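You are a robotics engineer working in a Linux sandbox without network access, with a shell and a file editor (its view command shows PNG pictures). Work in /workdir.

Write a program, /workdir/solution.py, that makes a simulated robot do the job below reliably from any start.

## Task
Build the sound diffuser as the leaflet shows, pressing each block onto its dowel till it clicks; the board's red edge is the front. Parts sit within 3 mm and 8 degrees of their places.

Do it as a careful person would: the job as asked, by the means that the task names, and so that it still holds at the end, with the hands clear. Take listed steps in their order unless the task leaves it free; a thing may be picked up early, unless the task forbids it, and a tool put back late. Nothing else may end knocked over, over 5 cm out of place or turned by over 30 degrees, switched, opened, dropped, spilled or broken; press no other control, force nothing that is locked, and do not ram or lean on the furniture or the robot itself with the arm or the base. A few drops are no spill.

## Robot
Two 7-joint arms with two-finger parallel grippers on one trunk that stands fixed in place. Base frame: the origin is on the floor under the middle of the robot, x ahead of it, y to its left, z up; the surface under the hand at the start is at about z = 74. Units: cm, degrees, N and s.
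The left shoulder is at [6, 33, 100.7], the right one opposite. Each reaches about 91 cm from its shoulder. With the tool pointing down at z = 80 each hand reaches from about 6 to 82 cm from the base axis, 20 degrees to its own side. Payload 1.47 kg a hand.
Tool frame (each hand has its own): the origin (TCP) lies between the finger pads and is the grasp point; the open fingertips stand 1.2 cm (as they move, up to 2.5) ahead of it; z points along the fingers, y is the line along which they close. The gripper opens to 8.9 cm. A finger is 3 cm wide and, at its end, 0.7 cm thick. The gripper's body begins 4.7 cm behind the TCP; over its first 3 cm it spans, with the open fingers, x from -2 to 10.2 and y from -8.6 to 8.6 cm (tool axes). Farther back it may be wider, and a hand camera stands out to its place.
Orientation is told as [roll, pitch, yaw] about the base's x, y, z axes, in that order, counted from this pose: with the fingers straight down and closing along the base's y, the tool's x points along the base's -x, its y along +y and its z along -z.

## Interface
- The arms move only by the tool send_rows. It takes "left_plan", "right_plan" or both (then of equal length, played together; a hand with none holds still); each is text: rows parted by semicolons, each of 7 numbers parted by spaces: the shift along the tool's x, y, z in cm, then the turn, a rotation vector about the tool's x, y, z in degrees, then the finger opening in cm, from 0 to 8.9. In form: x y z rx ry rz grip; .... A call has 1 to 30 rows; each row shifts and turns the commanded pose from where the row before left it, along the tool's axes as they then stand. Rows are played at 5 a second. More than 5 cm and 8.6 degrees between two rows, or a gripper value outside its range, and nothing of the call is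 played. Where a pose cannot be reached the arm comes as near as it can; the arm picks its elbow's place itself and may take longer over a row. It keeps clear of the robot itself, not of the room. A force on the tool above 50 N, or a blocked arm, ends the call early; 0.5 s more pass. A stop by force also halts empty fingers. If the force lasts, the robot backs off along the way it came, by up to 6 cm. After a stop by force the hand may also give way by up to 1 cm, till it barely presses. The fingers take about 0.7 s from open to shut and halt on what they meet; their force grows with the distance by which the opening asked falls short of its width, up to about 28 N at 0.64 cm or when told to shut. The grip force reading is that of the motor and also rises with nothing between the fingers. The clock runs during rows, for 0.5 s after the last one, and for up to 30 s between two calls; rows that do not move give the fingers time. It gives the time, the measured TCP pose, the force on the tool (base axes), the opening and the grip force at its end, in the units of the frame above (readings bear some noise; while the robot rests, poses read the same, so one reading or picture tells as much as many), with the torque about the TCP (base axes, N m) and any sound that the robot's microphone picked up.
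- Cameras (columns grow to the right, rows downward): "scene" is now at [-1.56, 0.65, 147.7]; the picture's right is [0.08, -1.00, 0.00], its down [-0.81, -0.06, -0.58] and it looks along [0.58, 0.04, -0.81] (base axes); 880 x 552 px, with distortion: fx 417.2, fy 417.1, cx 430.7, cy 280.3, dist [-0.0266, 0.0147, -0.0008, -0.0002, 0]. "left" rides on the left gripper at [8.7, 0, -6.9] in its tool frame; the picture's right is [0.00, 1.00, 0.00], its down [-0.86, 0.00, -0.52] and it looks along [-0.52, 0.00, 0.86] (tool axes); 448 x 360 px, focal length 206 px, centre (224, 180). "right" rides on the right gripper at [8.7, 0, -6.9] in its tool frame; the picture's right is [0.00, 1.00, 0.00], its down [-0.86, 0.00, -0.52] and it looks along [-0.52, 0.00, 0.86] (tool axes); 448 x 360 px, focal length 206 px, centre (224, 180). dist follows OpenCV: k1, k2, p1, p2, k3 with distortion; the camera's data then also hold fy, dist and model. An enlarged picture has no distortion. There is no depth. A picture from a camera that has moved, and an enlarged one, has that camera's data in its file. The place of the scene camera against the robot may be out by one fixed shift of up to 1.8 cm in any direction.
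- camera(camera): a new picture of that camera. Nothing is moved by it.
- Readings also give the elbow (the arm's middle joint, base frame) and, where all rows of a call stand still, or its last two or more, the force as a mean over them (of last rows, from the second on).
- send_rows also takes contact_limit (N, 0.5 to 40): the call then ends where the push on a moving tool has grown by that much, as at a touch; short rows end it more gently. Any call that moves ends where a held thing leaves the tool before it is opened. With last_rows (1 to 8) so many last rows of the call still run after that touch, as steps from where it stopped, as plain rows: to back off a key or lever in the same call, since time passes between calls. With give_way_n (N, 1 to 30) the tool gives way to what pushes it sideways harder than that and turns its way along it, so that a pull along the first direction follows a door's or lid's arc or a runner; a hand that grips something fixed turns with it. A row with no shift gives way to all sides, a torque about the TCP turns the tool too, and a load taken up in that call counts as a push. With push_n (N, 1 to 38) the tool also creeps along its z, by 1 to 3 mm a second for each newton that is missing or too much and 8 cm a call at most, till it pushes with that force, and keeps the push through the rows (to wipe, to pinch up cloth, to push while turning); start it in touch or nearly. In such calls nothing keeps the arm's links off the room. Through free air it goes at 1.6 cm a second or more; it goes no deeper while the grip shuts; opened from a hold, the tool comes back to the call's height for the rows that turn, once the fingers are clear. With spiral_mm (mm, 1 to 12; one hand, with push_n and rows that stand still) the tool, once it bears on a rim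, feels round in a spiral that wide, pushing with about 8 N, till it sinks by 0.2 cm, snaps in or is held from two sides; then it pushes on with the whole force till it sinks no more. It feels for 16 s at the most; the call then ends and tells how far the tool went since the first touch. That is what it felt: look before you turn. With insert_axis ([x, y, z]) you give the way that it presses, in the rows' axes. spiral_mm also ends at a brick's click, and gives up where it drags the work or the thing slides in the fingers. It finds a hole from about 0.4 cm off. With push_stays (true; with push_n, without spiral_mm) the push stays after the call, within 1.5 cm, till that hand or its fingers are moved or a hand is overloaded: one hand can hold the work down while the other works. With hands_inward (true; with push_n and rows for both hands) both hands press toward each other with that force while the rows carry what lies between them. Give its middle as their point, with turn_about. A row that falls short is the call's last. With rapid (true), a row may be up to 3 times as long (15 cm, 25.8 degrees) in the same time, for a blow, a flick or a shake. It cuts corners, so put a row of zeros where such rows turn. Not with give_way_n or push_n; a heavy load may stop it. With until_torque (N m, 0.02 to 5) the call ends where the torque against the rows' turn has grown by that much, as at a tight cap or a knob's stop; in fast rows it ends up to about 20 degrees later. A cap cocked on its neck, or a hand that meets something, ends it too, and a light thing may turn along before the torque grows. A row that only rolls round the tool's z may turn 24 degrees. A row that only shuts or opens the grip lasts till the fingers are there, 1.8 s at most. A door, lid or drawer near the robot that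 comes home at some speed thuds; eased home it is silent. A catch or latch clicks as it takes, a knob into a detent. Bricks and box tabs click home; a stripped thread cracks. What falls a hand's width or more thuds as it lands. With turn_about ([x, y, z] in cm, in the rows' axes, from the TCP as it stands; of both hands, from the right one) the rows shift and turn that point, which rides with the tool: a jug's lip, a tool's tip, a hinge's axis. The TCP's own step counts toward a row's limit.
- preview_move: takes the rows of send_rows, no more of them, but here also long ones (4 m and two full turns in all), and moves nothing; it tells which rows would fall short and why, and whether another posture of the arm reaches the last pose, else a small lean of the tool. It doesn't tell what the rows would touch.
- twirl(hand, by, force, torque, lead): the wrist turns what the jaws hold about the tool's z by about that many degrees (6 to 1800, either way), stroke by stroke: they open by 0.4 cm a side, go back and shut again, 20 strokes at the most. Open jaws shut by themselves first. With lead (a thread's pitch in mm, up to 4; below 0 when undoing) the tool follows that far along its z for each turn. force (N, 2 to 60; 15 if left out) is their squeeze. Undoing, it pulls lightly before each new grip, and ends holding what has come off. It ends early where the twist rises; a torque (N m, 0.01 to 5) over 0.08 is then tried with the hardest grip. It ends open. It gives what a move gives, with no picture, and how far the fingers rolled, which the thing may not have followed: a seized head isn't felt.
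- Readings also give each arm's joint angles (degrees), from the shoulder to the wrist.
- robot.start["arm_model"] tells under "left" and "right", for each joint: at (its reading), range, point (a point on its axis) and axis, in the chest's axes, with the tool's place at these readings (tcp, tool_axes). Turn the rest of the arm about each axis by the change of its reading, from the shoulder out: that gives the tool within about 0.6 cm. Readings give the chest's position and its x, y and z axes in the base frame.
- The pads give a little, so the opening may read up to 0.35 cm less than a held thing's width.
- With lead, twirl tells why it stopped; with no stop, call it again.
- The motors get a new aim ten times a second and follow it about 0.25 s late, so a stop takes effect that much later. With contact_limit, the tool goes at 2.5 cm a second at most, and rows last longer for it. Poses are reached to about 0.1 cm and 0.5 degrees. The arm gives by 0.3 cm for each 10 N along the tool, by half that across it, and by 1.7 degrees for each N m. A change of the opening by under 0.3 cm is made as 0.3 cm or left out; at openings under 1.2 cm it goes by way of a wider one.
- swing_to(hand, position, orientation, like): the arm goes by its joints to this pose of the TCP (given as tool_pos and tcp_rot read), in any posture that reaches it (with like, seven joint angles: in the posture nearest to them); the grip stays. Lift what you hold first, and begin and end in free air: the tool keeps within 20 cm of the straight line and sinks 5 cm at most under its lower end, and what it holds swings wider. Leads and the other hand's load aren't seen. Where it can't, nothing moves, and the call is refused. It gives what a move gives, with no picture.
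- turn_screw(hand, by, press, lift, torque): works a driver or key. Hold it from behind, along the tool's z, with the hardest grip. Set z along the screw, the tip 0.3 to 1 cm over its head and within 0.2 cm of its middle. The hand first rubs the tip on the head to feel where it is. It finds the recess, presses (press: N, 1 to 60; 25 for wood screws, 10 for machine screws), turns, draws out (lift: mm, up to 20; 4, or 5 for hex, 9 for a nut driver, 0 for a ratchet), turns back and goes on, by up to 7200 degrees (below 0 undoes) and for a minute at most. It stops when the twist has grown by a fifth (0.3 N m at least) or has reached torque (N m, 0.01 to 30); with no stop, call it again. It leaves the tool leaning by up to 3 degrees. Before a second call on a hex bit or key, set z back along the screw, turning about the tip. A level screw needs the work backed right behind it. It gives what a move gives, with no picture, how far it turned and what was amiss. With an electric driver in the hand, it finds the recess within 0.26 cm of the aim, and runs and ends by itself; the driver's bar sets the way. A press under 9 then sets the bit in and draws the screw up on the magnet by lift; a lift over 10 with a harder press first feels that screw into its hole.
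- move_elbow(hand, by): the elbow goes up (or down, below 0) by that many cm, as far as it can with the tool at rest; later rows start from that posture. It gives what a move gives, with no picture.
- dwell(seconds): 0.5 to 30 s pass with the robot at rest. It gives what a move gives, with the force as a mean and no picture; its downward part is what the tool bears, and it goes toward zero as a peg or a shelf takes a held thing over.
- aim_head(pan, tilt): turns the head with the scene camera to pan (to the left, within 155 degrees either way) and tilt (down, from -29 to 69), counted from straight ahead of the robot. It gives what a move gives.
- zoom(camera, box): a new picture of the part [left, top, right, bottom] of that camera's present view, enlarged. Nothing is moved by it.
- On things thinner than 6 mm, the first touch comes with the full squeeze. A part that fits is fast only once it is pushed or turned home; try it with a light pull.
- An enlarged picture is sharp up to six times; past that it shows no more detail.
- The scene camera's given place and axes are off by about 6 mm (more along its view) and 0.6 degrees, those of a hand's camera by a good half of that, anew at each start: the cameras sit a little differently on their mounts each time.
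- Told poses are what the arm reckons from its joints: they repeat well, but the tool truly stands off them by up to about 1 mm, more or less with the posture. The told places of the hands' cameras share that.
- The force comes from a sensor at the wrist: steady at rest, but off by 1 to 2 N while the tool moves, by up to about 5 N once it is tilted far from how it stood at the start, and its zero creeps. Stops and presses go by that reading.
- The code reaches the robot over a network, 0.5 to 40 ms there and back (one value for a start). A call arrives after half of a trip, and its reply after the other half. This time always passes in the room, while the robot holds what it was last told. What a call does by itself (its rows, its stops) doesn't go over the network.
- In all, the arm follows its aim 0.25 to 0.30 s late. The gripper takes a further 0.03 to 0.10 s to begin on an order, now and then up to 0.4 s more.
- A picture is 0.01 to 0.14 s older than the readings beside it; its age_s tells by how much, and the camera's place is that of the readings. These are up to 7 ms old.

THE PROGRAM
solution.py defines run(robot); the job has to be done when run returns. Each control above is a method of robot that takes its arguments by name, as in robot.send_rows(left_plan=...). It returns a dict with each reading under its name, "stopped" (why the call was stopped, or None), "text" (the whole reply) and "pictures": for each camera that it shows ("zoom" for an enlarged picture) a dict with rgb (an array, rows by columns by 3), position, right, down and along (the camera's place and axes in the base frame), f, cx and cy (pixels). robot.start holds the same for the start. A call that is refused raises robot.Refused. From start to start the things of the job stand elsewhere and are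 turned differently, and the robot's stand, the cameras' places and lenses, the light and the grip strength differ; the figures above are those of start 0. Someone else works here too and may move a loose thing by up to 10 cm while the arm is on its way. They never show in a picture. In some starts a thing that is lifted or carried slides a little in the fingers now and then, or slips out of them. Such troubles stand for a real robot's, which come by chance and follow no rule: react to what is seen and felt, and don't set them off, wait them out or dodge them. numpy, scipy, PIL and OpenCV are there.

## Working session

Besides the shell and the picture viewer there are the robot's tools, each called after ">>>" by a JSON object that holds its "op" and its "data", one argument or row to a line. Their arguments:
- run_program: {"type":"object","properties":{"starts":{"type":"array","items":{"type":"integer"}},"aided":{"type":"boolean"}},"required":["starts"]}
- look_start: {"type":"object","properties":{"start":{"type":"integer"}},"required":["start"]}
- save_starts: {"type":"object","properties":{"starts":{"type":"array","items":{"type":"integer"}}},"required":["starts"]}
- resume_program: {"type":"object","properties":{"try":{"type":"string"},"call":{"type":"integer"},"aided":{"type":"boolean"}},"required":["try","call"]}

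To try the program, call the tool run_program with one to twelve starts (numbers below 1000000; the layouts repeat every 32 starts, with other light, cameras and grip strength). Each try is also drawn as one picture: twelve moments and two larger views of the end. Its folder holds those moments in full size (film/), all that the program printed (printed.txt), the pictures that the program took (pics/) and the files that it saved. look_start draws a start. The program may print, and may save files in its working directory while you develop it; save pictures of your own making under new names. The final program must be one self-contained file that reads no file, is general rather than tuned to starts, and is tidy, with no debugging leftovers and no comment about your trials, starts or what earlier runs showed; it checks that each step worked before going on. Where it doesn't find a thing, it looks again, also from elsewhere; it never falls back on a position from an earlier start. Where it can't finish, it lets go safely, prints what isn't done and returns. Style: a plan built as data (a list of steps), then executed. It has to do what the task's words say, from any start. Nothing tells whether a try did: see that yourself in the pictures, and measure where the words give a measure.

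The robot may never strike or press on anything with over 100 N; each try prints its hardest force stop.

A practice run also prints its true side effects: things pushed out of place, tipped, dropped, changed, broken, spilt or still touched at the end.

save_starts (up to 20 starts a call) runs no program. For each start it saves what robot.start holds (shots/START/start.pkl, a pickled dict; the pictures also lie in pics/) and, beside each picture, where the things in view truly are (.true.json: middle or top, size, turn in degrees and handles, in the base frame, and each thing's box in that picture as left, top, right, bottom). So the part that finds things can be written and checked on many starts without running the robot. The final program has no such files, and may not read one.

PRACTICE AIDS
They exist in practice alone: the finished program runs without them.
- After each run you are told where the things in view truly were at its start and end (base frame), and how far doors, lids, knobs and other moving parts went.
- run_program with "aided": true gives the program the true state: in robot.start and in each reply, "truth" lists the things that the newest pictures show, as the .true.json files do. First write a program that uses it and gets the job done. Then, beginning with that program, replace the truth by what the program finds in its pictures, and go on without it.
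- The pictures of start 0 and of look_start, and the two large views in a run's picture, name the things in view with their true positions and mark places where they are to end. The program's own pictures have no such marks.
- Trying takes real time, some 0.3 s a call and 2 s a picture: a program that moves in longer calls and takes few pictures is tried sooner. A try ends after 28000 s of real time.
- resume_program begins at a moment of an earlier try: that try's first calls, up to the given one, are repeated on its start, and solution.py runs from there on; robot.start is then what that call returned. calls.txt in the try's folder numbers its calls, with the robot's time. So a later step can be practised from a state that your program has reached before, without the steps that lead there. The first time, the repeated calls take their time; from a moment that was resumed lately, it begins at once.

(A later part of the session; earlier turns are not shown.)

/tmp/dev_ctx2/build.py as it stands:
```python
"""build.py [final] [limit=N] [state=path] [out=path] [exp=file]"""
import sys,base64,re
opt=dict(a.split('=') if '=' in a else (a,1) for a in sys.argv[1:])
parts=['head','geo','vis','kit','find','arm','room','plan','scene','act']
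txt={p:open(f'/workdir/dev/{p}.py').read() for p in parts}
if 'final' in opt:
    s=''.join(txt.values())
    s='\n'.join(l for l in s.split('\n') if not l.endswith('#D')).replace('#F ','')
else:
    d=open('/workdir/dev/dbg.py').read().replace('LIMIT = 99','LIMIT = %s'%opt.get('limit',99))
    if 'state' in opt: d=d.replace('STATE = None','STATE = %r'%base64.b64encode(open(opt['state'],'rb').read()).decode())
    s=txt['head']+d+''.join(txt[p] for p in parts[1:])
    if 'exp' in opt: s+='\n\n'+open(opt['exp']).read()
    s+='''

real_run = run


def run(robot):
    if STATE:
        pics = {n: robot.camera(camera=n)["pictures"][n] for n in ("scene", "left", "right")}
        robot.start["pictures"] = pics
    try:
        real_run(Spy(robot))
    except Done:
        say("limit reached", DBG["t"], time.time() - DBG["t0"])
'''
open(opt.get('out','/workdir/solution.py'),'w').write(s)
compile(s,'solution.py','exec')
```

```bash
cd /workdir; python dev/build.py final out=/tmp/final.py; python dev/lint.py /tmp/final.py; awk 'length>120' /tmp/final.py | wc -l; cat dev/act.py
```

```text
unused def run
0
# ---------------------------------------------------------------- actions

SLOW_STRETCH = 4.5
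SEARCH_SPOTS = [np.array([x, y, TABLE]) for x in (72, 46) for y in (15, 45, -15, -45)]


def rise(arm, terrain, least=0.0):
    """Lifts the hand straight up until it is clear of everything."""
    height = above(arm, terrain, arm.aim, least)[2, 3] - arm.aim[2, 3]
    if height > 0.05:
        arm.glide(raised(arm.aim, min(height + 0.3, 16)))


def withdraw(arm, terrain):
    """Draws the hand, turned as it is, to the open space in front of its shoulder."""
    home = frame(arm.chain.shoulder + (42, 0, 0), arm.aim[:3, :3])
    line = np.linspace(arm.aim, home, 30)
    height = np.clip(terrain.overlap(spread_out(line, outer_points(arm)), MARGINS[-1]).max(), 0, 15)
    arm.glide(raised(arm.aim, height), raised(home, height), contact_limit=10)


def travel(arm, terrain, goal):
    rise(arm, terrain)
    postures = route(arm, terrain, goal)
    if postures is None:
        withdraw(arm, terrain)
        postures = route(arm, terrain, goal)
        log("   !! withdrew", postures is not None)  #D
    if postures is None:
        raise Trouble(f"the {arm.name} arm has no free way")
    for posture in postures[:-1]:
        arm.swing(arm.chain.forward(posture[None])[0][0], posture)
    arm.swing(goal, postures[-1])


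def carry(arm, terrain, goal):
    """Brings a load to the goal, slowly at the end: should it slip out there, it lies under the fingers."""
    rise(arm, terrain)
    inward = unit((arm.chain.shoulder - goal[:3, 3]) * (1, 1, 0))
    leads = (above(arm, terrain, shifted(goal, back * inward), SLOW_STRETCH) for back in (0, 3, 6, 10))
    travel(arm, terrain, next((lead for lead in leads if route(arm, terrain, lead)), goal))
    log("  lead", np.round(arm.pose[:3, 3] - goal[:3, 3], 0))  #D
    if not arm.glide(goal, step=0.5, contact_limit=5):
        raise Trouble(arm.stopped)


def parking(arm):
    side = np.sign(arm.chain.shoulder[1])
    return frame(arm.chain.shoulder + (26, 18 * side, 10), turn(0, 0, 180 + 35 * side) @ TOOL_DOWN)


def park(scene, but=None, lift=0.0):
    """Takes the hands up and aside, out of the head's view of the table."""
    for arm in scene.arms:
        if arm is not but and apart(arm.pose, parking(arm))[0] > 1:
            terrain = scene.terrain(caution=0.7)
            rise(arm, terrain, lift)
            travel(arm, terrain, parking(arm))


def take_stock(scene, board=None):
    """Learns the whole scene anew; board is its pose where a hand's camera has measured it."""
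    def look():
        scene.find_board(board)
        scene.read_leaflet()
        scene.blocks, scene.top = [], None
        scene.survey()

    park(scene)
    scene.persist(look)


def sight_board(scene, arm, views):
    """Measures the board in a hand's pictures; the first one is whole, in case it must be searched."""
    others, before = scene.loose_boxes() + arm.held.block.boxes(), scene.board
    for search in (False, True):
        start = before
        if search:
            start = spot_board(views[0], paint_masks(views[0], arm.grey), scene.placed, before[:2, 3], 14)
        pose, share, count = fit_board(views, start, scene.placed, (1, 1, 0.1, 0.1, 0.1, 3), (0.6, 0.35, 0.2, 0.12),
                                       others, 16 if search else 1)
        log(f"  sight board share {share:.2f} n {count} moved {(inverse(scene.board) @ pose)[:3, 3]} {apart(pose, scene.board)[1]:.2f}")  #D
        if share > (0.45 if search else 0.52) and count > 40:
            if apart(pose, before)[0] > 2:
                raise Trouble("the board has been moved")
            scene.board = pose
            return
    raise Trouble("the hand's camera does not find the board")


def calibrate(scene, arm):
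    """Finds how the hand's camera sits, from views of the board taken from several sides."""
    park(scene, but=arm)
    terrain = scene.terrain()
    chosen = far_apart(viewpoints(arm, terrain, scene.board[:3, 3] + 2 * UP, 25), 5, lambda a, b: apart(a, b)[1])
    if not chosen:
        raise Trouble(f"the {arm.name} hand has no view of the board")
    arm.fix, views = np.eye(4), []
    for pose in sorted(chosen, key=lambda pose: arm.chain.solve(pose[None])[0][0, 6]):
        travel(arm, terrain, pose)
        arm.rest()
        if not views:
            view = arm.whole()
            arm.grey = table_colour(view)
            start = spot_board(view, paint_masks(view, arm.grey), scene.placed, scene.board[:2, 3], 14)
        views.append(arm.close_up(surroundings([PLATE.moved(start)], 2)))

    def model(x):
        return [(view.told @ nudged(frame(), x[:6]), nudged(start, x[6:])) for view in views]

    sightings = [(view, RIM + seated_boxes(scene.placed), [PLATE.moved(start)] + scene.loose_boxes()) for view in views]
    x, share, _ = fit_widely(sightings, model, (0.4, 0.4, 0.8, 0.4, 0.4, 0.4, 1.2, 1.2, 0.12, 0.1, 0.1, 2),
                             (1.2, 0.9, 0.6, 0.4, 0.25, 0.15, 0.12), 30)
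    log(f"calib {arm.name} {x[:6]} board {nudged(start, x[6:])[:3, 3]} yaw {heading(nudged(start, x[6:])[:3, 0]):.2f} share {share:.2f}")  #D
    if share < 0.55:
        raise Trouble(f"the {arm.name} hand's views of the board do not agree")
    arm.fix = nudged(frame(), x[:6])
    take_stock(scene, nudged(start, x[6:]))


def take(scene, move):
    """Looks at the block from close by, grips it and lifts it."""
    arm, block = move.arm, move.block
    park(scene, but=arm)
    terrain = scene.terrain(caution=move.caution)
    arm.set_grip(move.opening)
    entry = shifted(block.pose @ move.approach, LEAD_IN * block.up)
    travel(arm, terrain, above(arm, terrain, entry, HOVER - LEAD_IN))
    sight_block(scene, arm, block)
    goal = block.pose @ move.approach
    entry = shifted(goal, LEAD_IN * block.up)
    arm.glide(raised(entry, arm.aim[2, 3] - entry[2, 3]))
    if not arm.glide(entry, goal, step=0.5, contact_limit=5) and apart(arm.pose, goal)[0] > 0.4:
        raise Trouble(f"the fingers met something on the way to the {block.colour} block")
    arm.set_grip(0)
    if not -0.5 < arm.gap - move.width < 1.3:
        raise Trouble(f"the fingers missed the {block.colour} block")
    if not arm.glide(raised(arm.aim, 1.5), step=0.5, contact_limit=8):
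        raise Trouble(f"the {block.colour} block does not come up")
    scene.blocks.remove(block)
    arm.held = move
    arm.glide(raised(arm.aim, 1.5))
    check_grip(arm)


def sight_block(scene, arm, block):
    """Measures a block from the hand above it."""
    view, others, planned = arm.close_up(surroundings(block.boxes(), 2.5)), scene.boxes(block), block.pose
    pose, share, count = fit_body([view], block_shape(block.colour), block.pose, (1, 1, 0.1, 0.3, 0.3, 8),
                                  (1.0, 0.6, 0.35, 0.2, 0.12), others)
    log(f"  sight block share {share:.2f} n {count} moved {pose[:3, 3] - block.centre} {apart(pose, block.pose)[1]:.1f}")  #D
    painted = paint_cover(view, paint_masks(view, arm.grey), Block(block.colour, pose), others)[1]
    if share < (0.45 if painted > 0.85 or block.failures else 0.7) or count < 15:
        scene.distrust(block)
        raise Trouble(f"the {block.colour} block is not where it was")
    block.pose = pose
    if not block.perched:
        judge_hole(view, block, others, 3)
    if apart(block.pose, planned)[1] > 20:
        raise Trouble(f"the {block.colour} block's hole is at its other end")


def check_grip(arm):
    if abs(arm.gap - arm.held.width) > 0.5:
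        raise Trouble(f"the {arm.held.block.colour} block is not square between the fingers")


def sight_hold(arm):
    """Measures how the block sits between the fingers, and gives back the picture."""
    check_grip(arm)
    move, colour = arm.held, arm.held.block.colour
    expected = inverse(move.hold)
    view = arm.close_up(surroundings(moved(block_shape(colour), arm.pose @ expected), 2))
    now, then = (-tool[2, :3] * (1, 0, 1) for tool in (arm.pose, move.block.pose @ move.hold))
    downs = unit(np.array([now] if now @ then > 0.94 else [now, now + then, then]))
    held = fit_held(view, paint_masks(view, arm.grey)[colour], colour, arm.pose, expected, downs)
    dump("hold", colour, arm.name, arm.pose, arm.gap, expected, held, downs)  #D
    log(f"  sight hold share {float(held is not expected)} n 0 moved {held[:3, 3] - expected[:3, 3]} {Rotation.from_matrix(held[:3, :3] @ expected[:3, :3].T).as_rotvec(degrees=True)} down {downs[0]}")  #D
    move.hold, move.block.pose = inverse(held), arm.pose @ held
    return view


def check_room(arm, terrain, goal):
    """Makes sure that the hand still fits in where the latest measures send it."""
    points = apply(goal, np.vstack(hand_points(round(arm.gap, 1))))
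    if terrain.overlap(points, 0) > 0.1 or not arm.chain.solve(goal[None], [arm.joints])[1][0]:
        raise Trouble(f"the {arm.held.block.colour} block has shifted too far in the fingers")


def let_go(arm, spare):
    arm.set_grip(arm.held.width + spare)
    arm.held = None


def set_down(scene, move):
    """Carries the block to its place on the table and lets go once the table bears it."""
    arm, terrain = move.arm, scene.terrain(caution=move.caution)
    carry(arm, terrain, above(arm, terrain, move.goal @ move.hold, 2.5))
    sight_hold(arm)
    goal = move.goal @ move.hold
    check_room(arm, terrain, goal)
    arm.glide(raised(goal, arm.aim[2, 3] - goal[2, 3]))
    if arm.glide(raised(goal, 0.5), step=0.5, contact_limit=5):
        arm.glide(raised(goal, -0.5), step=0.12, contact_limit=2.5)
    check_grip(arm)
    log(f"  set down at {arm.pose[:3, 3] - goal[:3, 3]} F {arm.force}")  #D
    if arm.pose[2, 3] > goal[2, 3] + 1.3:
        raise Trouble("something is in the way on the table")
    let_go(arm, 1.5)
    move.block.pose = move.goal
    scene.blocks.append(move.block)
    rise(arm, scene.terrain(caution=move.caution))


def bearing(arm, pose, force, point):
    """The pose to command so that the tool stays at this pose while it presses straight down at the point."""
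    return nudged(pose, -arm.chain.give(arm.joints, force * UP, point))


def coax(arm, seated, foot, radii):
    """Circles under a light push until the block slips past the edge that it stands on."""
    height = arm.pose[2, 3] - seated[2, 3]
    middle = raised(seated, height)
    for radius in radii:
        ring = [shifted(middle, turn(0, 0, angle) @ (radius, 0, 0)) for angle in range(0, 360, 45)]
        arm.glide(*(bearing(arm, pose, 4.5, foot + height * UP) for pose in ring + [middle]))
        log(f"   coax r {radius} at {arm.pose[:3, 3] - seated[:3, 3]} F {arm.force}")  #D
        if arm.pose[2, 3] < middle[2, 3] - 0.18:
            return True
    return False


def lower_onto_dowel(arm, seated, foot, entry):
    """Lowers the block between its neighbours and over the dowel; tells whether it reached the board."""
    dowel = DOWEL_TOP - PLATE_TOP
    heights = np.concatenate([np.arange(entry + 0.3, entry - 0.5, -0.15), np.arange(entry - 0.6, dowel + 0.3, -0.45),
                              np.arange(min(dowel + 0.2, entry - 0.6), -0.35, -0.15)])
    for _ in range(6):
        below = heights[heights < arm.aim[2, 3] - seated[2, 3]]
        arm.glide(*(raised(seated, height) for height in below), contact_limit=3.5)
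        check_grip(arm)
        log(f"   lowered to {arm.pose[:3, 3] - seated[:3, 3]} entry {entry:.1f} F {arm.force} T {arm.torque} {str(arm.stopped)[:50]}")  #D
        height = arm.pose[2, 3] - seated[2, 3]
        if height < 0.42:
            return True
        nearly_down = height < 0.6
        if not coax(arm, seated, foot, (0.06, 0.12) if nearly_down else (0.06, 0.12, 0.19, 0.27)):
            return nearly_down
        seated = shifted(seated, (arm.pose[:3, 3] - seated[:3, 3]) * (1, 1, 0))
    return False


def push(arm, point, forces):
    """Presses straight down at the point, harder and harder, until it clicks; then eases off."""
    clicks, contact = arm.clicks, arm.pose
    for force in forces:
        contact = raised(contact, min(arm.pose[2, 3] - contact[2, 3], 0))
        arrived = arm.glide(bearing(arm, contact, force, point), step=0.4, still=1)
        log(f"   push {force} at {arm.pose[:3, 3] - contact[:3, 3]} z {arm.pose[2, 3]:.2f} F {arm.force} clicks {arm.clicks - clicks}")  #D
        if arm.clicks > clicks or not arrived:
            break
    arm.glide(raised(contact, min(arm.pose[2, 3] - contact[2, 3], 0) + 0.05), step=0.8)


def insert(scene, move):
    """Sets the block on its dowel and presses it until it clicks."""
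    arm, block, cell = move.arm, move.block, move.cell
    place, terrain, clicks = inverse(scene.board) @ move.goal, scene.terrain(caution=move.caution), arm.clicks
    entry = max([DOWEL_TOP - PLATE_TOP] + [BLOCK_LENGTH[colour] for other, colour in scene.placed.items()
                                           if np.abs(np.subtract(other, cell)).max() == 1])
    strays = scene.missing(block.colour) > 1
    carry(arm, terrain, above(arm, terrain, move.goal @ move.hold, entry + (8 if strays else 2)))
    for _ in range(3):
        for _ in range(3):
            arm.rest()
            sight_board(scene, arm, [arm.whole(), sight_hold(arm)])
            seated = scene.board @ place @ move.hold
            check_room(arm, scene.terrain(caution=0.3), seated)
            distance, angle = apart(raised(seated, entry + 0.4), arm.pose)
            arm.glide(raised(seated, max(arm.aim[2, 3] - seated[2, 3], entry + 0.4)))
            arm.glide(raised(seated, entry + 0.4), step=0.5, contact_limit=5)
            if arm.pose[2, 3] > seated[2, 3] + entry + 1.0:
                for other in scene.behind_board():
                    if other.colour == block.colour:
                        scene.distrust(other)
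                raise Trouble("something is in the way on the board")
            if distance < 0.3 and angle < 1.5:
                break
        foot = apply(scene.board @ place, (0, 0, -block.length / 2))
        if lower_onto_dowel(arm, seated, foot, entry):
            break
        arm.glide(raised(arm.pose, seated[2, 3] + entry + 1.0 - arm.pose[2, 3]), step=0.8)
    else:
        raise Trouble(f"the {block.colour} block does not go onto its dowel")
    push(arm, foot, (6, 10))
    block.pose = arm.pose @ inverse(move.hold)
    let_go(arm, 1.0)
    if arm.clicks == clicks:
        scene.blocks.append(block)
        press(arm, block)
        scene.blocks.remove(block)
    scene.placed[cell] = block.colour
    rise(arm, scene.terrain(caution=move.caution))


def press(arm, block):
    """Presses a block home with the shut fingertips."""
    top, clicks = apply(block.pose, (0, 0, block.length / 2)), arm.clicks
    rotation = arm.aim[:3, :3]
    slant = rotation[2, 0]
    tip = np.array([-1.5 * np.clip(slant / 0.06, -1, 1), 0, fingertip(0)])
    contact = frame(top - rotation @ tip, rotation)
    arm.glide(raised(arm.aim, contact[2, 3] + 1.0 - arm.aim[2, 3]), step=1.5)
    arm.set_grip(0)
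    arm.glide(raised(contact, 0.6))
    arm.glide(raised(contact, -0.6), step=0.15, contact_limit=3)
    log(f"   tips at {arm.pose[:3, 3] - contact[:3, 3]}")  #D
    push(arm, top, range(12, 47, 4))
    if arm.clicks == clicks:
        raise Trouble(f"the {block.colour} block does not click")


def put_aside(scene, arm):
    """Stands or lays the block that the hand holds on a free part of the table."""
    move = arm.held
    move.width = min((BLOCK_WIDTH, move.block.length), key=lambda width: abs(width - arm.gap))
    sight_hold(arm)
    planner = Planner(scene, 0.7)
    moves = [option for lying in (False, True) for option in planner.rests(move, lying, [arm], [arm.pose[:3, 3]])]
    if not moves:
        raise Trouble(f"there is no place to put the {move.block.colour} block")
    arm.held = min(moves, key=lambda option: option.cost - option.goal[2, 2])
    set_down(scene, arm.held)


def lay_down_by_touch(scene, arm):
    """Lowers a block, however it sits in the fingers, until it touches a free part of the table, and lets go."""
    planner, terrain = Planner(scene, 0.7), scene.terrain(caution=0.7)
    poses = np.array([frame((*xy, TABLE + 3), turn(0, 0, yaw) @ TOOL_DOWN)
                      for xy, _ in planner.spots(arm.held, [arm], ())[:6] for yaw in range(0, 360, 45)])
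    if not len(poses):
        raise Trouble("there is no free place on the table")
    goal = poses[(appraise(arm, terrain, poses, 7.0) + 0.3 * scene.chance.random(len(poses))).argmin()]
    travel(arm, terrain, above(arm, terrain, goal, 11))
    arm.glide(goal, step=0.3, contact_limit=4)
    arm.set_grip(arm.gap + 2.5)
    arm.held = None


def recover(scene):
    """Frees the hands and takes them aside, high over whatever may have fallen."""
    for arm in scene.arms:
        if arm.held:
            rise(arm, scene.terrain(caution=0.7), 1.0)
            arm.rest()
            if arm.gap > 2:
                try:
                    put_aside(scene, arm)
                except Trouble as trouble:  #D
                    log("Trouble aside", trouble)  #D
                #F except Trouble:
                    rise(arm, scene.terrain(caution=0.7), 1.0)
                    arm.rest()
            if arm.held and arm.gap > 2:
                lay_down_by_touch(scene, arm)
            arm.held = None
        elif arm.grip < arm.gap - 1:
            arm.set_grip(arm.gap + 1)
    park(scene, lift=8)


def look_round(scene):
    park(scene)
    scene.persist(scene.survey)
    for block in scene.blocks:
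        if not block.examined:
            scene.examine(scene.head, block, 1)
            block.examined = True


def wary_terrain(scene, place, colour):
    """The terrain, with room for a block that may lie anyhow about the place."""
    heights = scene.terrain().heights
    top = heights[np.linalg.norm(GRID_XY - place[:2], axis=2) < 7].max(initial=0) + min(BLOCK_LENGTH[colour], 6) + 1
    return scene.terrain(more=[Box.between((*(place[:2] - 7), TABLE), (*(place[:2] + 7), TABLE + min(top, 18)))])


def look_by_hand(scene, colour, place, count):
    """Takes a hand's camera to up to so many sides of a place, and yields its arm at each."""
    terrain = wary_terrain(scene, place, colour)
    for arm in scene.nearest_arms(place):
        options = viewpoints(arm, terrain, np.array([*place[:2], TABLE + 5]), 31)
        if options:
            park(scene, but=arm)
            eye = arm.mount[:3, 3]
            for pose in far_apart(options, count, lambda a, b: np.linalg.norm(apply(a, eye) - apply(b, eye))):
                travel(arm, terrain, pose)
                yield arm
            rise(arm, terrain, 5)
            return


def measure_stray(scene, colour, eye, place):
    """Looks at a patch of the colour from several sides, and notes the block that it turns out to be."""
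    region = frame(place) @ frame((0, 0, 2))
    sights = [scene.sight(arm, arm.close_up(apply(region, 10 * CORNERS)), colour)
              for arm in look_by_hand(scene, colour, place, 3)]
    middle = stray_middle(sights, eye, place) if sights else None
    log(f"  stray? {colour} at {place} views {len(sights)} middle {middle}")  #D
    if middle is not None:
        known = scene.boxes()
        block = fit_stray(sights, colour, middle, known, Terrain(0, known).heights, scene.chance)
        if block:
            if not block.perched:
                block.settle()
            for view, _, _ in sights:
                judge_hole(view, block, known, 1)
            scene.blocks.append(block)


def search(scene, colour):
    """Looks for a block that the survey has missed: in the head's views, on the board, then all over the table."""
    spots = [scene.board[:3, 3]] + ([] if any(block.colour == colour for block in scene.blocks) else SEARCH_SPOTS)
    glances = ((arm, arm.whole()) for spot in spots for arm in look_by_hand(scene, colour, spot, 1))
    count, tried = len(scene.blocks), []
    for camera, view in itertools.chain(((scene.head, view) for view in scene.views), glances):
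        places = stray_places(view, scene.sight(camera, view, colour)[2])
        for place in [place for place in places if on_grid(scene.top, place) > -2][:3]:
            if all(np.linalg.norm(place - other) > 1.5 for other in tried):
                tried.append(place)
                measure_stray(scene, colour, view.eye, place)
            if len(scene.blocks) > count:
                return


def inspect_hole(scene, block):
    """Shows one end of a block to a hand's camera."""
    terrain = scene.terrain()
    for arm in scene.nearest_arms(block.centre):
        for pose in viewpoints(arm, terrain, block.centre, 24):
            if abs(unit((pose @ arm.mount)[:3, 3] - block.centre) @ block.pose[:3, 2]) > 0.55:
                park(scene, but=arm)
                travel(arm, terrain, pose)
                scene.examine(arm, block, 3)
                return


def carry_out(scene, move):
    log_move(move)  #D
    try:
        for action in (take, insert if move.cell else set_down):
            action(scene, move)
    except Trouble:
        move.block.failures += 1
        if move.block.failures % 3 == 0 and move.block in scene.blocks:
            scene.distrust(move.block)
        raise


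def fill_cell(scene, colour, cell):
    checkpoint(scene)  #D
    look_round(scene)
    if scene.missing(colour):
        search(scene, colour)
    for block in scene.blocks:
        if block.colour == colour and not block.certainty and not block.perched:
            inspect_hole(scene, block)
    for _ in range(6):
        move = None
        for caution in (1.0, 0.4):
            move = move or Planner(scene, caution).next_move(colour, cell)
        move = move or Planner(scene, 0.4).clearing(colour, cell)
        if not move:
            raise Trouble(f"no {colour} block can be brought to its dowel")
        carry_out(scene, move)
        if cell in scene.placed:
            return
    raise Trouble(f"no {colour} block has reached its dowel")


def check_work(scene):
    """Makes sure that each cell which the head can see shows the leaflet's colour."""
    look_round(scene)
    view = scene.head.close_up(surroundings(scene.board_boxes(), 2))
    masks = paint_masks(view, scene.head.grey)
    for cell, colour in scene.pattern.items():
        others = moved(seated_boxes({key: scene.pattern[key] for key in scene.pattern if key != cell}), scene.board)
        shown, painted = paint_cover(view, masks, Block(colour, scene.board @ seat(cell, colour)), others)
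        log(f"  check {cell} {colour} {shown:.2f} {painted:.2f}")  #D
        if shown > 0.3 and painted < 0.3:
            raise Trouble(f"column {cell[0] + 1}, row {cell[1] + 1} does not show a {colour} block")


# ---------------------------------------------------------------- the plan

@dataclass
class Step:
    words: str
    action: object
    arguments: tuple = ()
    attempts: int = 4


def preparation(scene):
    return [Step("find the board and read the leaflet", take_stock),
            *(Step(f"calibrate the {arm.name} hand's camera", calibrate, (arm,)) for arm in scene.arms)]


def assembly(scene):
    """The leaflet's order is from the shortest blocks to the tallest; of each kind the farthest goes first."""
    steps = []
    for colour in BLOCK_LENGTH:
        cells = [cell for cell in scene.pattern if scene.pattern[cell] == colour and cell not in scene.placed]
        for cell in sorted(cells, key=lambda cell: -(scene.board @ seat(cell, colour))[0, 3]):
            words = f"press on the {colour} block in column {cell[0] + 1}, row {cell[1] + 1} from the front"
            steps.append(Step(words, fill_cell, (colour, cell), 10))
    return steps + [Step("take the hands clear and compare the work with the leaflet", check_work)]


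def execute(scene, steps):
    """Does the steps in their order, and gives back those that are left undone."""
    for index, step in enumerate(steps):
        log(f"== {step.words}")  #D
        for attempt in range(step.attempts):
            try:
                if attempt:
                    recover(scene)
                step.action(scene, *step.arguments)
                break
            except Exception as trouble:
                log_error(trouble)  #D
                print(f"Trouble with '{step.words}': {trouble}.")
        else:
            return steps[index:]
    return []


def run(robot):
    scene = Scene(robot)
    restore(scene)  #D
    undone = execute(scene, preparation(scene)) or execute(scene, assembly(scene))
    if undone:
        undone += execute(scene, [Step("let go and take the hands clear", recover)])
    for step in undone:
        print(f"Not done: {step.words}.")
    finish(scene)  #D
```

```bash
cd /workdir; ls runs | grep '^025'; grep -n -B8 -A3 "shifted too far" runs/025_start24/log.txt | cut -c1-230 | head -90
```

```text
025_start24
025_start38
025_start42
025_start54
025_start60
025_start66
194- 479.5 #414   lead [-0. -0.  4.]
195- 482.0 #416   sight hold share 1.0 n 0 moved [0.05 0.01 0.03] [0.   0.41 0.  ] down [ 0. -0.  1.]
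196- 486.2 #419   set down at [ 0.02  0.01 -0.08] F [ 0.1 -1.   0. ]
197- 488.3 #421 MOVE right orange stand from [ 49.5 -40.   76. ] to [ 57.  -47.5  76.5] tilt -30/60 cost 4.1 open 5.7 cert 8.895474296090544
198- 491.6 #424   sight block share 1.00 n 40 moved [ 0.03  0.   -0.02] 0.3
199- 491.6 #424    hole orange end 1 contrast 0.7 w 3
200- 505.2 #432   lead [ 0. -0.  5.]
201- 507.7 #434   sight hold share 1.0 n 0 moved [-0.01  0.02  0.2 ] [-0.01  0.06  0.01] down [-0.86  0.    0.5 ]
202: 507.7 #434 Trouble with 'press on the orange block in column 2, row 2 from the front': the orange block has shifted too far in the fingers.
203- 509.7 #437   sight hold share 1.0 n 0 moved [ 0.12 -0.02 -0.08] [-0.01  0.06 -0.03] down [-0.86  0.    0.5 ]
204- 512.6 #438    !! ['stopped (right hand): the held thing left the tool; the commanded pose is now the measured one'] stopped (right hand): the held thing left the tool; the commanded pose is now the measured one
205- 512.6 #438 Trouble aside stopped (right hand): the held thing left the tool; the commanded pose is now the measured one
--
213- 537.3 #455   lead [-0.  0.  5.]
214- 539.9 #457   sight hold share 1.0 n 0 moved [ 0.04  0.01 -0.05] [ 0.01 -0.19 -0.01] down [-0. -0.  1.]
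215- 544.4 #460   set down at [ 0.02  0.04 -0.03] F [-0.2 -0.9  0.4]
216- 546.5 #462 MOVE right orange stand from [ 72. -28.  76.] to [ 57.  -47.5  76.5] tilt -30/60 cost 4.2 open 5.7 cert 8.37616296465566
217- 549.7 #465   sight block share 0.97 n 39 moved [ 0.05  0.06 -0.02] 0.2
218- 549.7 #465    hole orange end 1 contrast 1.2 w 3
219- 563.5 #472   lead [ 0. -0.  5.]
220- 566.0 #474   sight hold share 1.0 n 0 moved [0.13 0.01 0.08] [0.01 1.14 0.  ] down [-0.86  0.    0.5 ]
221: 566.0 #474 Trouble with 'press on the orange block in column 2, row 2 from the front': the orange block has shifted too far in the fingers.
222- 568.0 #477   sight hold share 1.0 n 0 moved [ 0.08  0.   -0.05] [ 0.01 -0.06 -0.01] down [-0.86  0.    0.5 ]
223- 570.9 #478   lead [0. 0. 5.]
224- 573.4 #480   sight hold share 1.0 n 0 moved [-0.05  0.07  0.  ] [0.04 0.15 0.04] down [-0.86  0.    0.52]
--
302- 810.5 #649   lead [ 0. -0.  5.]
303- 813.0 #651   sight hold share 1.0 n 0 moved [0.01 0.07 0.49] [0.03 0.15 0.02] down [-0.  0.  1.]
304- 817.8 #654   set down at [0.02 0.   0.16] F [ 0.7 -0.9  0.4]
305- 819.6 #656 MOVE right orange stand from [ 72.  -29.5  76. ] to [ 57.  -47.5  76.5] tilt -30/60 cost 4.7 open 5.7 cert 6.567387565837385
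306- 823.4 #659   sight block share 0.88 n 35 moved [ 0.17 -0.02 -0.03] 0.3
307- 823.4 #659    hole orange end 1 contrast 0.9 w 3
308- 837.2 #667   lead [-0.  0.  5.]
309- 839.7 #669   sight hold share 1.0 n 0 moved [0.07 0.01 0.04] [ 0.03 -0.18 -0.01] down [-0.87 -0.    0.5 ]
310: 839.7 #669 Trouble with 'press on the orange block in column 4, row 1 from the front': the orange block has shifted too far in the fingers.
311- 841.7 #672   sight hold share 1.0 n 0 moved [-0.04  0.01  0.  ] [ 0.02  0.14 -0.01] down [-0.87 -0.    0.5 ]
312- 846.5 #675   lead [0. 0. 5.]
313- 849.0 #677   sight hold share 1.0 n 0 moved [-0.    0.06 -0.02] [0.03 0.16 0.03] down [-0.87 -0.    0.5 ]
```

```bash
cd /workdir; cat dev/arm.py dev/room.py
```

```text
# ---------------------------------------------------------------- the arms

JOINT_GIVE = 1e-5 * np.array([0.85, 0.85, 1.2, 1.1, 1.8, 2.0, 1.5])  # rad for each N cm
TOOL_GIVE, TOOL_TWIST = np.array([0.016, 0.016, 0.03]), 0.0165  # cm for each N, degrees for each N cm
JOINT_LOW = np.array([-150, -100, -120, 38, -165, -80, -168])
JOINT_HIGH = np.array([150, 105, 120, 172, 165, 135, 168])
BELOW = unit(np.array([(0, 0, -1)] + [(np.cos(a), np.sin(a), z) for a in np.arange(6) * np.pi / 3 for z in (0, -1)]))


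def fingertip(gap):
    """How far the fingertips stand ahead of the TCP."""
    return np.sqrt(5.9 ** 2 - (gap / 2 - 0.7) ** 2) - 3.36


def jaw_boxes(gap):
    """The four boxes of the fingers and the four of their links, in the tool's frame."""
    tip, side = fingertip(gap), gap / 2
    parts = [Box.between((-1.5, side, tip - 0.9), (1.5, side + 0.7, tip)),
             Box.between((-1.5, side, tip - 4.5), (1.5, side + 1.5, tip - 0.9)),
             Box(frame((0, side + 3.0, tip - 6.0), turn(-39, 0, 0)), np.array([0.9, 2.6, 0.6])),
             Box.between((-0.9, 3.0, -10.0), (0.9, min(side + 5.2, 8.8), tip - 7.2))]
    return [box.moved(frame(rotation=turn(0, 0, angle))) for box in parts for angle in (0, 180)]


PALM = Box.between((-2.2, -5.1, -7.6), (2.2, 5.1, -4.6))
HOUSING = [PALM, Box.between((-5.4, -5.1, -15.5), (3.8, 5.1, -7.6)),
           Box(frame((9.3, 0, -7.9), turn(0, -31, 0)), np.array([1.4, 1.4, 1.3])),
           Box(frame((6.3, 0, -10.3), turn(0, -34, 0)), np.array([3.0, 1.0, 0.6]))]


@functools.lru_cache(maxsize=None)
def hand_points(gap):
    """Points on the fingers and on the rest of the hand, in the tool's frame."""
    jaws = jaw_boxes(gap)
    return skin(jaws[:4], 1.0), skin(jaws[4:] + HOUSING, 2.0)


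class Chain:
    """An arm's kinematics, worked out for many postures at once."""

    def __init__(self, start, side):
        model = start["arm_model"][side]
        chest = frame(start["chest position"], np.array(start["chest axes"]).T)
        self.at = np.array(model["at"])
        self.points = apply(chest, model["point"])
        self.axes = unit(np.array(model["axis"]) @ chest[:3, :3].T)
        self.crosses = [np.cross(np.eye(3), axis) for axis in self.axes]
        self.tool = chest @ frame(model["tcp"], Rotation.from_matrix(np.array(model["tool_axes"]).T).as_matrix())
        self.shoulder = self.points[0]

    def forward(self, joints):
        """The tool's poses, and a point and the axis of each joint."""
        angles = np.radians(joints - self.at)[:, :, None, None]
        rotation, shift = np.tile(np.eye(3), (len(joints), 1, 1)), np.zeros((len(joints), 3))
        points, axes = [], []
        for k, cross in enumerate(self.crosses):
            points.append(rotation @ self.points[k] + shift)
            axes.append(rotation @ self.axes[k])
            sine, cosine = np.sin(angles[:, k]), np.cos(angles[:, k])
            rotation = rotation @ (np.eye(3) + sine * cross + (1 - cosine) * (cross @ cross))
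            shift = points[-1] - rotation @ self.points[k]
        poses = np.tile(np.eye(4), (len(joints), 1, 1))
        poses[:, :3, :3], poses[:, :3, 3] = rotation, shift
        return poses @ self.tool, np.stack(points, 1), np.stack(axes, 1)

    def first_guess(self, poses):
        way = poses[:, :3, 3] - 15 * poses[:, :3, 2] - self.shoulder
        joints = np.tile([0.0, 10, 0, 100, 0, 60, 0], (len(poses), 1))
        joints[:, 0] = np.degrees(np.arctan2(way[:, 1], way[:, 0])) * self.axes[0, 2]
        reached, _, axes = self.forward(joints)
        rest = reached[:, :3, :3].transpose(0, 2, 1) @ poses[:, :3, :3]
        roll = np.arctan2(rest[:, 1, 0] - rest[:, 0, 1], rest[:, 0, 0] + rest[:, 1, 1])
        joints[:, 6] = np.degrees(roll) * (axes[:, 6] * reached[:, :3, 2]).sum(1)
        return joints

    def solve(self, poses, near=None):
        """Joint angles for the poses with the elbow up, and whether each pose is reached with joints to spare."""
        joints = self.first_guess(poses) if near is None else np.array(near, float)
        for remaining in range(30 if near is None else 14, 0, -1):
            reached, points, axes = self.forward(joints)
            twist = Rotation.from_matrix(poses[:, :3, :3] @ reached[:, :3, :3].transpose(0, 2, 1)).as_rotvec()
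            miss = np.hstack([poses[:, :3, 3] - reached[:, :3, 3], 25 * twist])
            slopes = np.concatenate([np.cross(axes, reached[:, None, :3, 3] - points), 25 * axes], 2)
            wish = np.zeros_like(joints)
            wish[:, 2] = -0.3 * np.radians(joints[:, 2]) * (remaining > 8)
            rest = miss[..., None] - slopes.transpose(0, 2, 1) @ wish[..., None]
            pull = np.linalg.solve(slopes.transpose(0, 2, 1) @ slopes + 4 * np.eye(6), rest)
            step = np.degrees(wish + (slopes @ pull)[..., 0])
            joints = joints + step * np.minimum(1, 25 / np.abs(step).max(1, keepdims=True).clip(1e-9))
            joints[:, 3] = joints[:, 3].clip(30, 178)
            joints[:, 6] = (joints[:, 6] + 180) % 360 - 180
        within = ((joints > JOINT_LOW) & (joints < JOINT_HIGH)).all(1)
        return joints, within & (np.linalg.norm(miss, axis=1) < 0.1)

    def link_points(self, joints):
        """Points on the underside of the forearm and the wrist."""
        poses, points, _ = self.forward(joints)
        elbow, wrist, tool, ahead = points[:, 3], points[:, 5], poses[:, :3, 3], poses[:, :3, 2]
        middles = [wrist + share * (elbow - wrist) for share in (0, 0.12, 0.25, 0.4, 0.6)]
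        middles += [tool - back * ahead for back in (18, 22, 26)]
        return (np.stack(middles, 1)[:, :, None] + 5.0 * BELOW).reshape(len(joints), -1, 3)

    def give(self, joints, force, point):
        """The shift and turn by which the tool yields to a force at a point."""
        poses, points, axes = (part[0] for part in self.forward(joints[None]))
        tool, rotation = poses[:3, 3], poses[:3, :3]
        torque = np.cross(point - tool, force)
        slopes = np.hstack([np.cross(axes, tool - points), axes])
        twist = slopes.T @ (JOINT_GIVE * (slopes @ np.concatenate([force, torque])))
        return np.concatenate([twist[:3] + rotation @ (TOOL_GIVE * (force @ rotation)),
                               np.degrees(twist[3:]) + TOOL_TWIST * torque])


def strain(joints):
    """How awkward postures are: a stretched elbow, a straight wrist, joints near their ends."""
    return (np.maximum(0, 62 - joints[:, 3]) / 20 + np.maximum(0, 15 - np.abs(joints[:, 5])) / 30
            + np.maximum(0, np.abs(joints[:, 6]) - 145) / 25 + np.maximum(0, joints[:, 3] - 155) / 15)


class Camera:
    """A camera, with the correction to its told pose."""

    def __init__(self, robot, name):
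        self.robot, self.name = robot, name
        self.fix, self.grey = np.eye(4), None
        self.latest = View(robot.start["pictures"][name])

    def blockers(self):
        return []

    def outlook(self):
        """The geometry of the picture that the camera would take now."""
        self.latest.pose = self.latest.told @ self.fix
        return self.latest

    def whole(self):
        self.latest = View(self.robot.camera(camera=self.name)["pictures"][self.name], self.fix, self.blockers())
        return self.latest

    def close_up(self, points):
        """An enlarged picture that just holds the points."""
        view = self.outlook()
        size = np.array([view.width, view.height])
        uv = np.clip(view.project(points), 0, size)
        span = size * np.clip((np.ptp(uv, axis=0) / size).max(), 1 / 6, 0.9)
        corner = np.clip((uv.min(0) + uv.max(0) - span) / 2, 0, size - span)
        reply = self.robot.zoom(camera=self.name, box=[int(v) for v in (*corner, *(corner + span))])
        return View(reply["pictures"]["zoom"], self.fix, self.blockers())


class Arm(Camera):
    """An arm with its gripper and its hand camera."""

    def __init__(self, robot, side):
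        super().__init__(robot, side)
        self.chain = Chain(robot.start, side)
        self.clicks = 0
        self.held = None
        self.note(robot.start)
        self.aim, self.grip = self.pose, min(self.gap, 8.9)
        self.mount = inverse(self.pose) @ self.latest.told

    def note(self, reply):
        rotation = Rotation.from_euler("xyz", reply[self.name + "_tcp_rot"], degrees=True).as_matrix()
        self.pose = frame(reply[self.name + "_tool_pos"], rotation @ TOOL_DOWN)
        self.joints = np.array(reply[self.name + "_joint angles"])
        self.force = np.array(reply[self.name + "_force"])  #D
        self.torque = np.array(reply[self.name + "_ft_torque"])  #D
        self.gap = reply[self.name + "_finger_gap"]
        self.stopped = reply["stopped"]
        self.clicks += any(line.startswith("heard") and ("snap" in line or "click" in line)
                           for line in reply["text"].splitlines())
        note_reply(self, reply)  #D

    def blockers(self):
        return moved([Box(box.pose, box.half + 0.12) for box in jaw_boxes(self.gap + 0.3) + [PALM]], self.pose)

    def outlook(self):
        self.latest.told = self.pose @ self.mount
        return super().outlook()

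    def rest(self):
        self.note(self.robot.dwell(seconds=0.5))

    def glide(self, *goals, step=2.5, still=0, **options):
        """Moves in straight lines through the goals; tells whether it got there without a stop."""
        rows, at = [], self.aim
        for goal in goals:
            distance, angle = apart(at, goal)
            count = int(max(distance / step, angle / 6)) + 1
            twist = Rotation.from_matrix(at[:3, :3].T @ goal[:3, :3]).as_rotvec(degrees=True) / count
            shift = (goal[:3, 3] - at[:3, 3]) @ at[:3, :3] / count
            rows += [(*(shift @ turn(*(twist * k))), *twist) for k in range(count)]
            at = goal
        rows += [(0,) * 6] * still
        for first in range(0, len(rows), 30):
            plan = ";".join(" ".join(f"{v:.4f}" for v in (*row, self.grip)) for row in rows[first:first + 30])
            self.note(self.robot.send_rows(**{self.name + "_plan": plan}, **options))
            if self.stopped:
                self.aim = self.pose
                return False
        self.aim = at
        return True

        self.grip = float(np.clip(opening, 0, 8.9))
        self.glide(still=1)

    def swing(self, goal, joints, halvings=3):
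        """Moves by the joints; a swing that is refused is cut in two, and a short one is made by rows."""
        angles = Rotation.from_matrix(goal[:3, :3] @ TOOL_DOWN.T).as_euler("xyz", degrees=True)
        try:
            self.note(self.robot.swing_to(hand=self.name, position=goal[:3, 3].tolist(),
                                          orientation=angles.tolist(), like=joints.tolist()))
        except self.robot.Refused as refusal:  #D
            log(f"   refused {halvings} {refusal} from {self.joints} to {joints} {self.pose[:3, 3]} {goal[:3, 3]} turn {apart(self.pose, goal)[1]:.0f}")  #D
        #F except self.robot.Refused:
            if halvings:
                middle = (self.joints + joints) / 2
                self.swing(self.chain.forward(middle[None])[0][0], middle, halvings - 1)
                self.swing(goal, joints, halvings - 1)
            else:
                self.glide(goal, contact_limit=10)
        distance, angle = apart(self.pose, goal)
        self.aim = goal
        if self.stopped or distance > 0.6 or angle > 3:
            self.aim = self.pose
            raise Trouble(self.stopped or f"the {self.name} arm ended {distance:.1f} cm and {angle:.0f} degrees off")


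# ---------------------------------------------------------------- what stands in the way

GRID, GRID_CORNER, GRID_SHAPE = 0.25, np.array([0.0, -100.0]), (800, 520)
GRID_XY = np.dstack(np.meshgrid(np.arange(GRID_SHAPE[1]), np.arange(GRID_SHAPE[0]))) * GRID + GRID_CORNER
MARGINS = (0.25, 0.5, 1.0, 1.75)


def on_grid(image, points):
    column = np.clip((points[..., 0] - GRID_CORNER[0]) / GRID + 0.5, 0, GRID_SHAPE[1] - 1).astype(np.intp)
    row = np.clip((points[..., 1] - GRID_CORNER[1]) / GRID + 0.5, 0, GRID_SHAPE[0] - 1).astype(np.intp)
    return image[row, column]


def depth_inside(mask):
    """For each grid cell, its distance from the nearest cell outside the mask."""
    return cv2.distanceTransform(mask.astype(np.uint8), cv2.DIST_L2, 5) * GRID


class Terrain:
    """The height over the table of whatever stands on it; a hand above it may go straight up and down."""

    def __init__(self, ground, boxes, top=None):
        heights = np.zeros(GRID_SHAPE, np.float32)
        for corners in sorted((box.corners() for box in boxes), key=lambda c: c[:, 2].max()):
            hull = cv2.convexHull(((corners[:, :2] - GRID_CORNER) / GRID).astype(np.float32))[:, 0]
            fill(heights, hull, float(corners[:, 2].max() - TABLE))
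        self.heights, self.top = np.maximum(heights, ground), top
        self.swollen = {}

    def overlap(self, points, margin):
        """How far each set of points would have to rise to keep the margin."""
        if margin not in self.swollen:
            size = 2 * round(margin / GRID) + 1
            grown = cv2.dilate(self.heights, cv2.getStructuringElement(cv2.MORPH_ELLIPSE, (size, size)))
            self.swollen[margin] = TABLE + np.where(grown > 0, grown + margin, 0.3)
        return (on_grid(self.swollen[margin], points) - points[..., 2]).max(-1)

    def room(self, points):
        """The widest margin that each set of points keeps, or zero."""
        room, left = np.zeros(len(points)), np.arange(len(points))
        for margin in MARGINS:
            left = left[self.overlap(points[left], margin) <= 0]
            room[left] = margin
        return room


def leaflet_box(view, corners):
    """The leaflet as a thin box: its foot rests on the table and its sides are parallel."""
    top_left, top_right, right, left = on_plane(view, corners, TABLE) - view.eye
    along = unit(right - left)
    rise = np.cross(np.cross(left, top_left), np.cross(right, top_right))
    rise = unit(rise - along * (rise @ along)) * np.sign(rise[2])
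    normal = np.cross(along, rise)
    height = max((ray * (left @ normal) / (ray @ normal) - left) @ rise for ray in (top_left, top_right))
    pose = frame(view.eye + (left + right + height * rise) / 2, np.stack([along, rise, normal], 1))
    return Box(pose, np.array([np.linalg.norm(right - left), height, 0.4]) / 2)


def leaflet_heights(leaflet):
    """A ramp up the leaflet's face, and its full height for a little way behind it."""
    offset = GRID_XY - leaflet.pose[:2, 3]
    normal, top = leaflet.pose[:3, 2], leaflet.corners()[:, 2].max() - TABLE
    ramp = leaflet.pose[2, 3] - TABLE + (0.4 - offset @ normal[:2]) / max(normal[2], 0.02)
    near = (np.abs(offset @ leaflet.pose[:2, 0]) < leaflet.half[0] + 0.5) & (offset @ normal[:2] > -15)
    return (np.clip(ramp, 0, top) * near).astype(np.float32)


def table_top(view, masks, known):
    """Each grid cell's distance inside the table's outline; negative outside."""
    uv = view.project(np.dstack([GRID_XY, np.full(GRID_SHAPE, TABLE)]))
    bare = (masks["table"] | silhouettes(view, known, 0.5)).astype(np.float32)
    bare = (sample(bare, uv) > 0.5) & view.inside(uv) & (GRID_XY[..., 0] > 30)
    top = np.zeros(GRID_SHAPE, np.uint8)
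    fill(top, cv2.convexHull(patches(opened(bare, 17), 1)[0].astype(np.float32))[:, 0], 1)
    return depth_inside(top) - depth_inside(1 - top)


def clutter_heights(view, masks, known, top):
    """The most that unknown things on the table can measure in height, given what they hide of it."""
    strange = opened(closed(~masks["table"] & ~silhouettes(view, known, 0.7), 3), 5)
    angles, ranges = np.radians(np.arange(-80, 80, 0.2)), np.arange(20, 220, 0.5)
    ways = np.stack([np.cos(angles), np.sin(angles), 0 * angles], 1)
    points = np.array([*view.eye[:2], TABLE]) + ways[:, None] * ranges[:, None]
    blocked = sample(strange.astype(np.float32), view.project(points)) > 0.5
    blocked &= np.maximum.accumulate(~blocked & (on_grid(top, points) > 0), 1)
    ends = np.minimum.accumulate(np.where(blocked, 1e3, ranges)[:, ::-1], 1)[:, ::-1]
    heights = np.minimum((view.eye[2] - TABLE) * (1 - ranges / ends), 26).astype(np.float32)
    x, y = np.moveaxis(GRID_XY - view.eye[:2], 2, 0)
    places = np.dstack([(np.hypot(x, y) - ranges[0]) / 0.5, np.degrees(np.arctan2(y, x) - angles[0]) / 0.2])
    return sample(heights, places) * (top > 2)


def keep_out_heights(top):
    """The robot's own trunk, and the unknown room from a little way past the table's ends."""
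    x, y = np.moveaxis(GRID_XY, 2, 0)
    ends = y[(top > 0) & (x < 80)]
    walls = (y > max(ends.max() + 12, 64)) | (y < min(ends.min() - 12, -64))
    return (150 * walls + 36 * ((x < 15) & (np.abs(y) < 24))).astype(np.float32)
```

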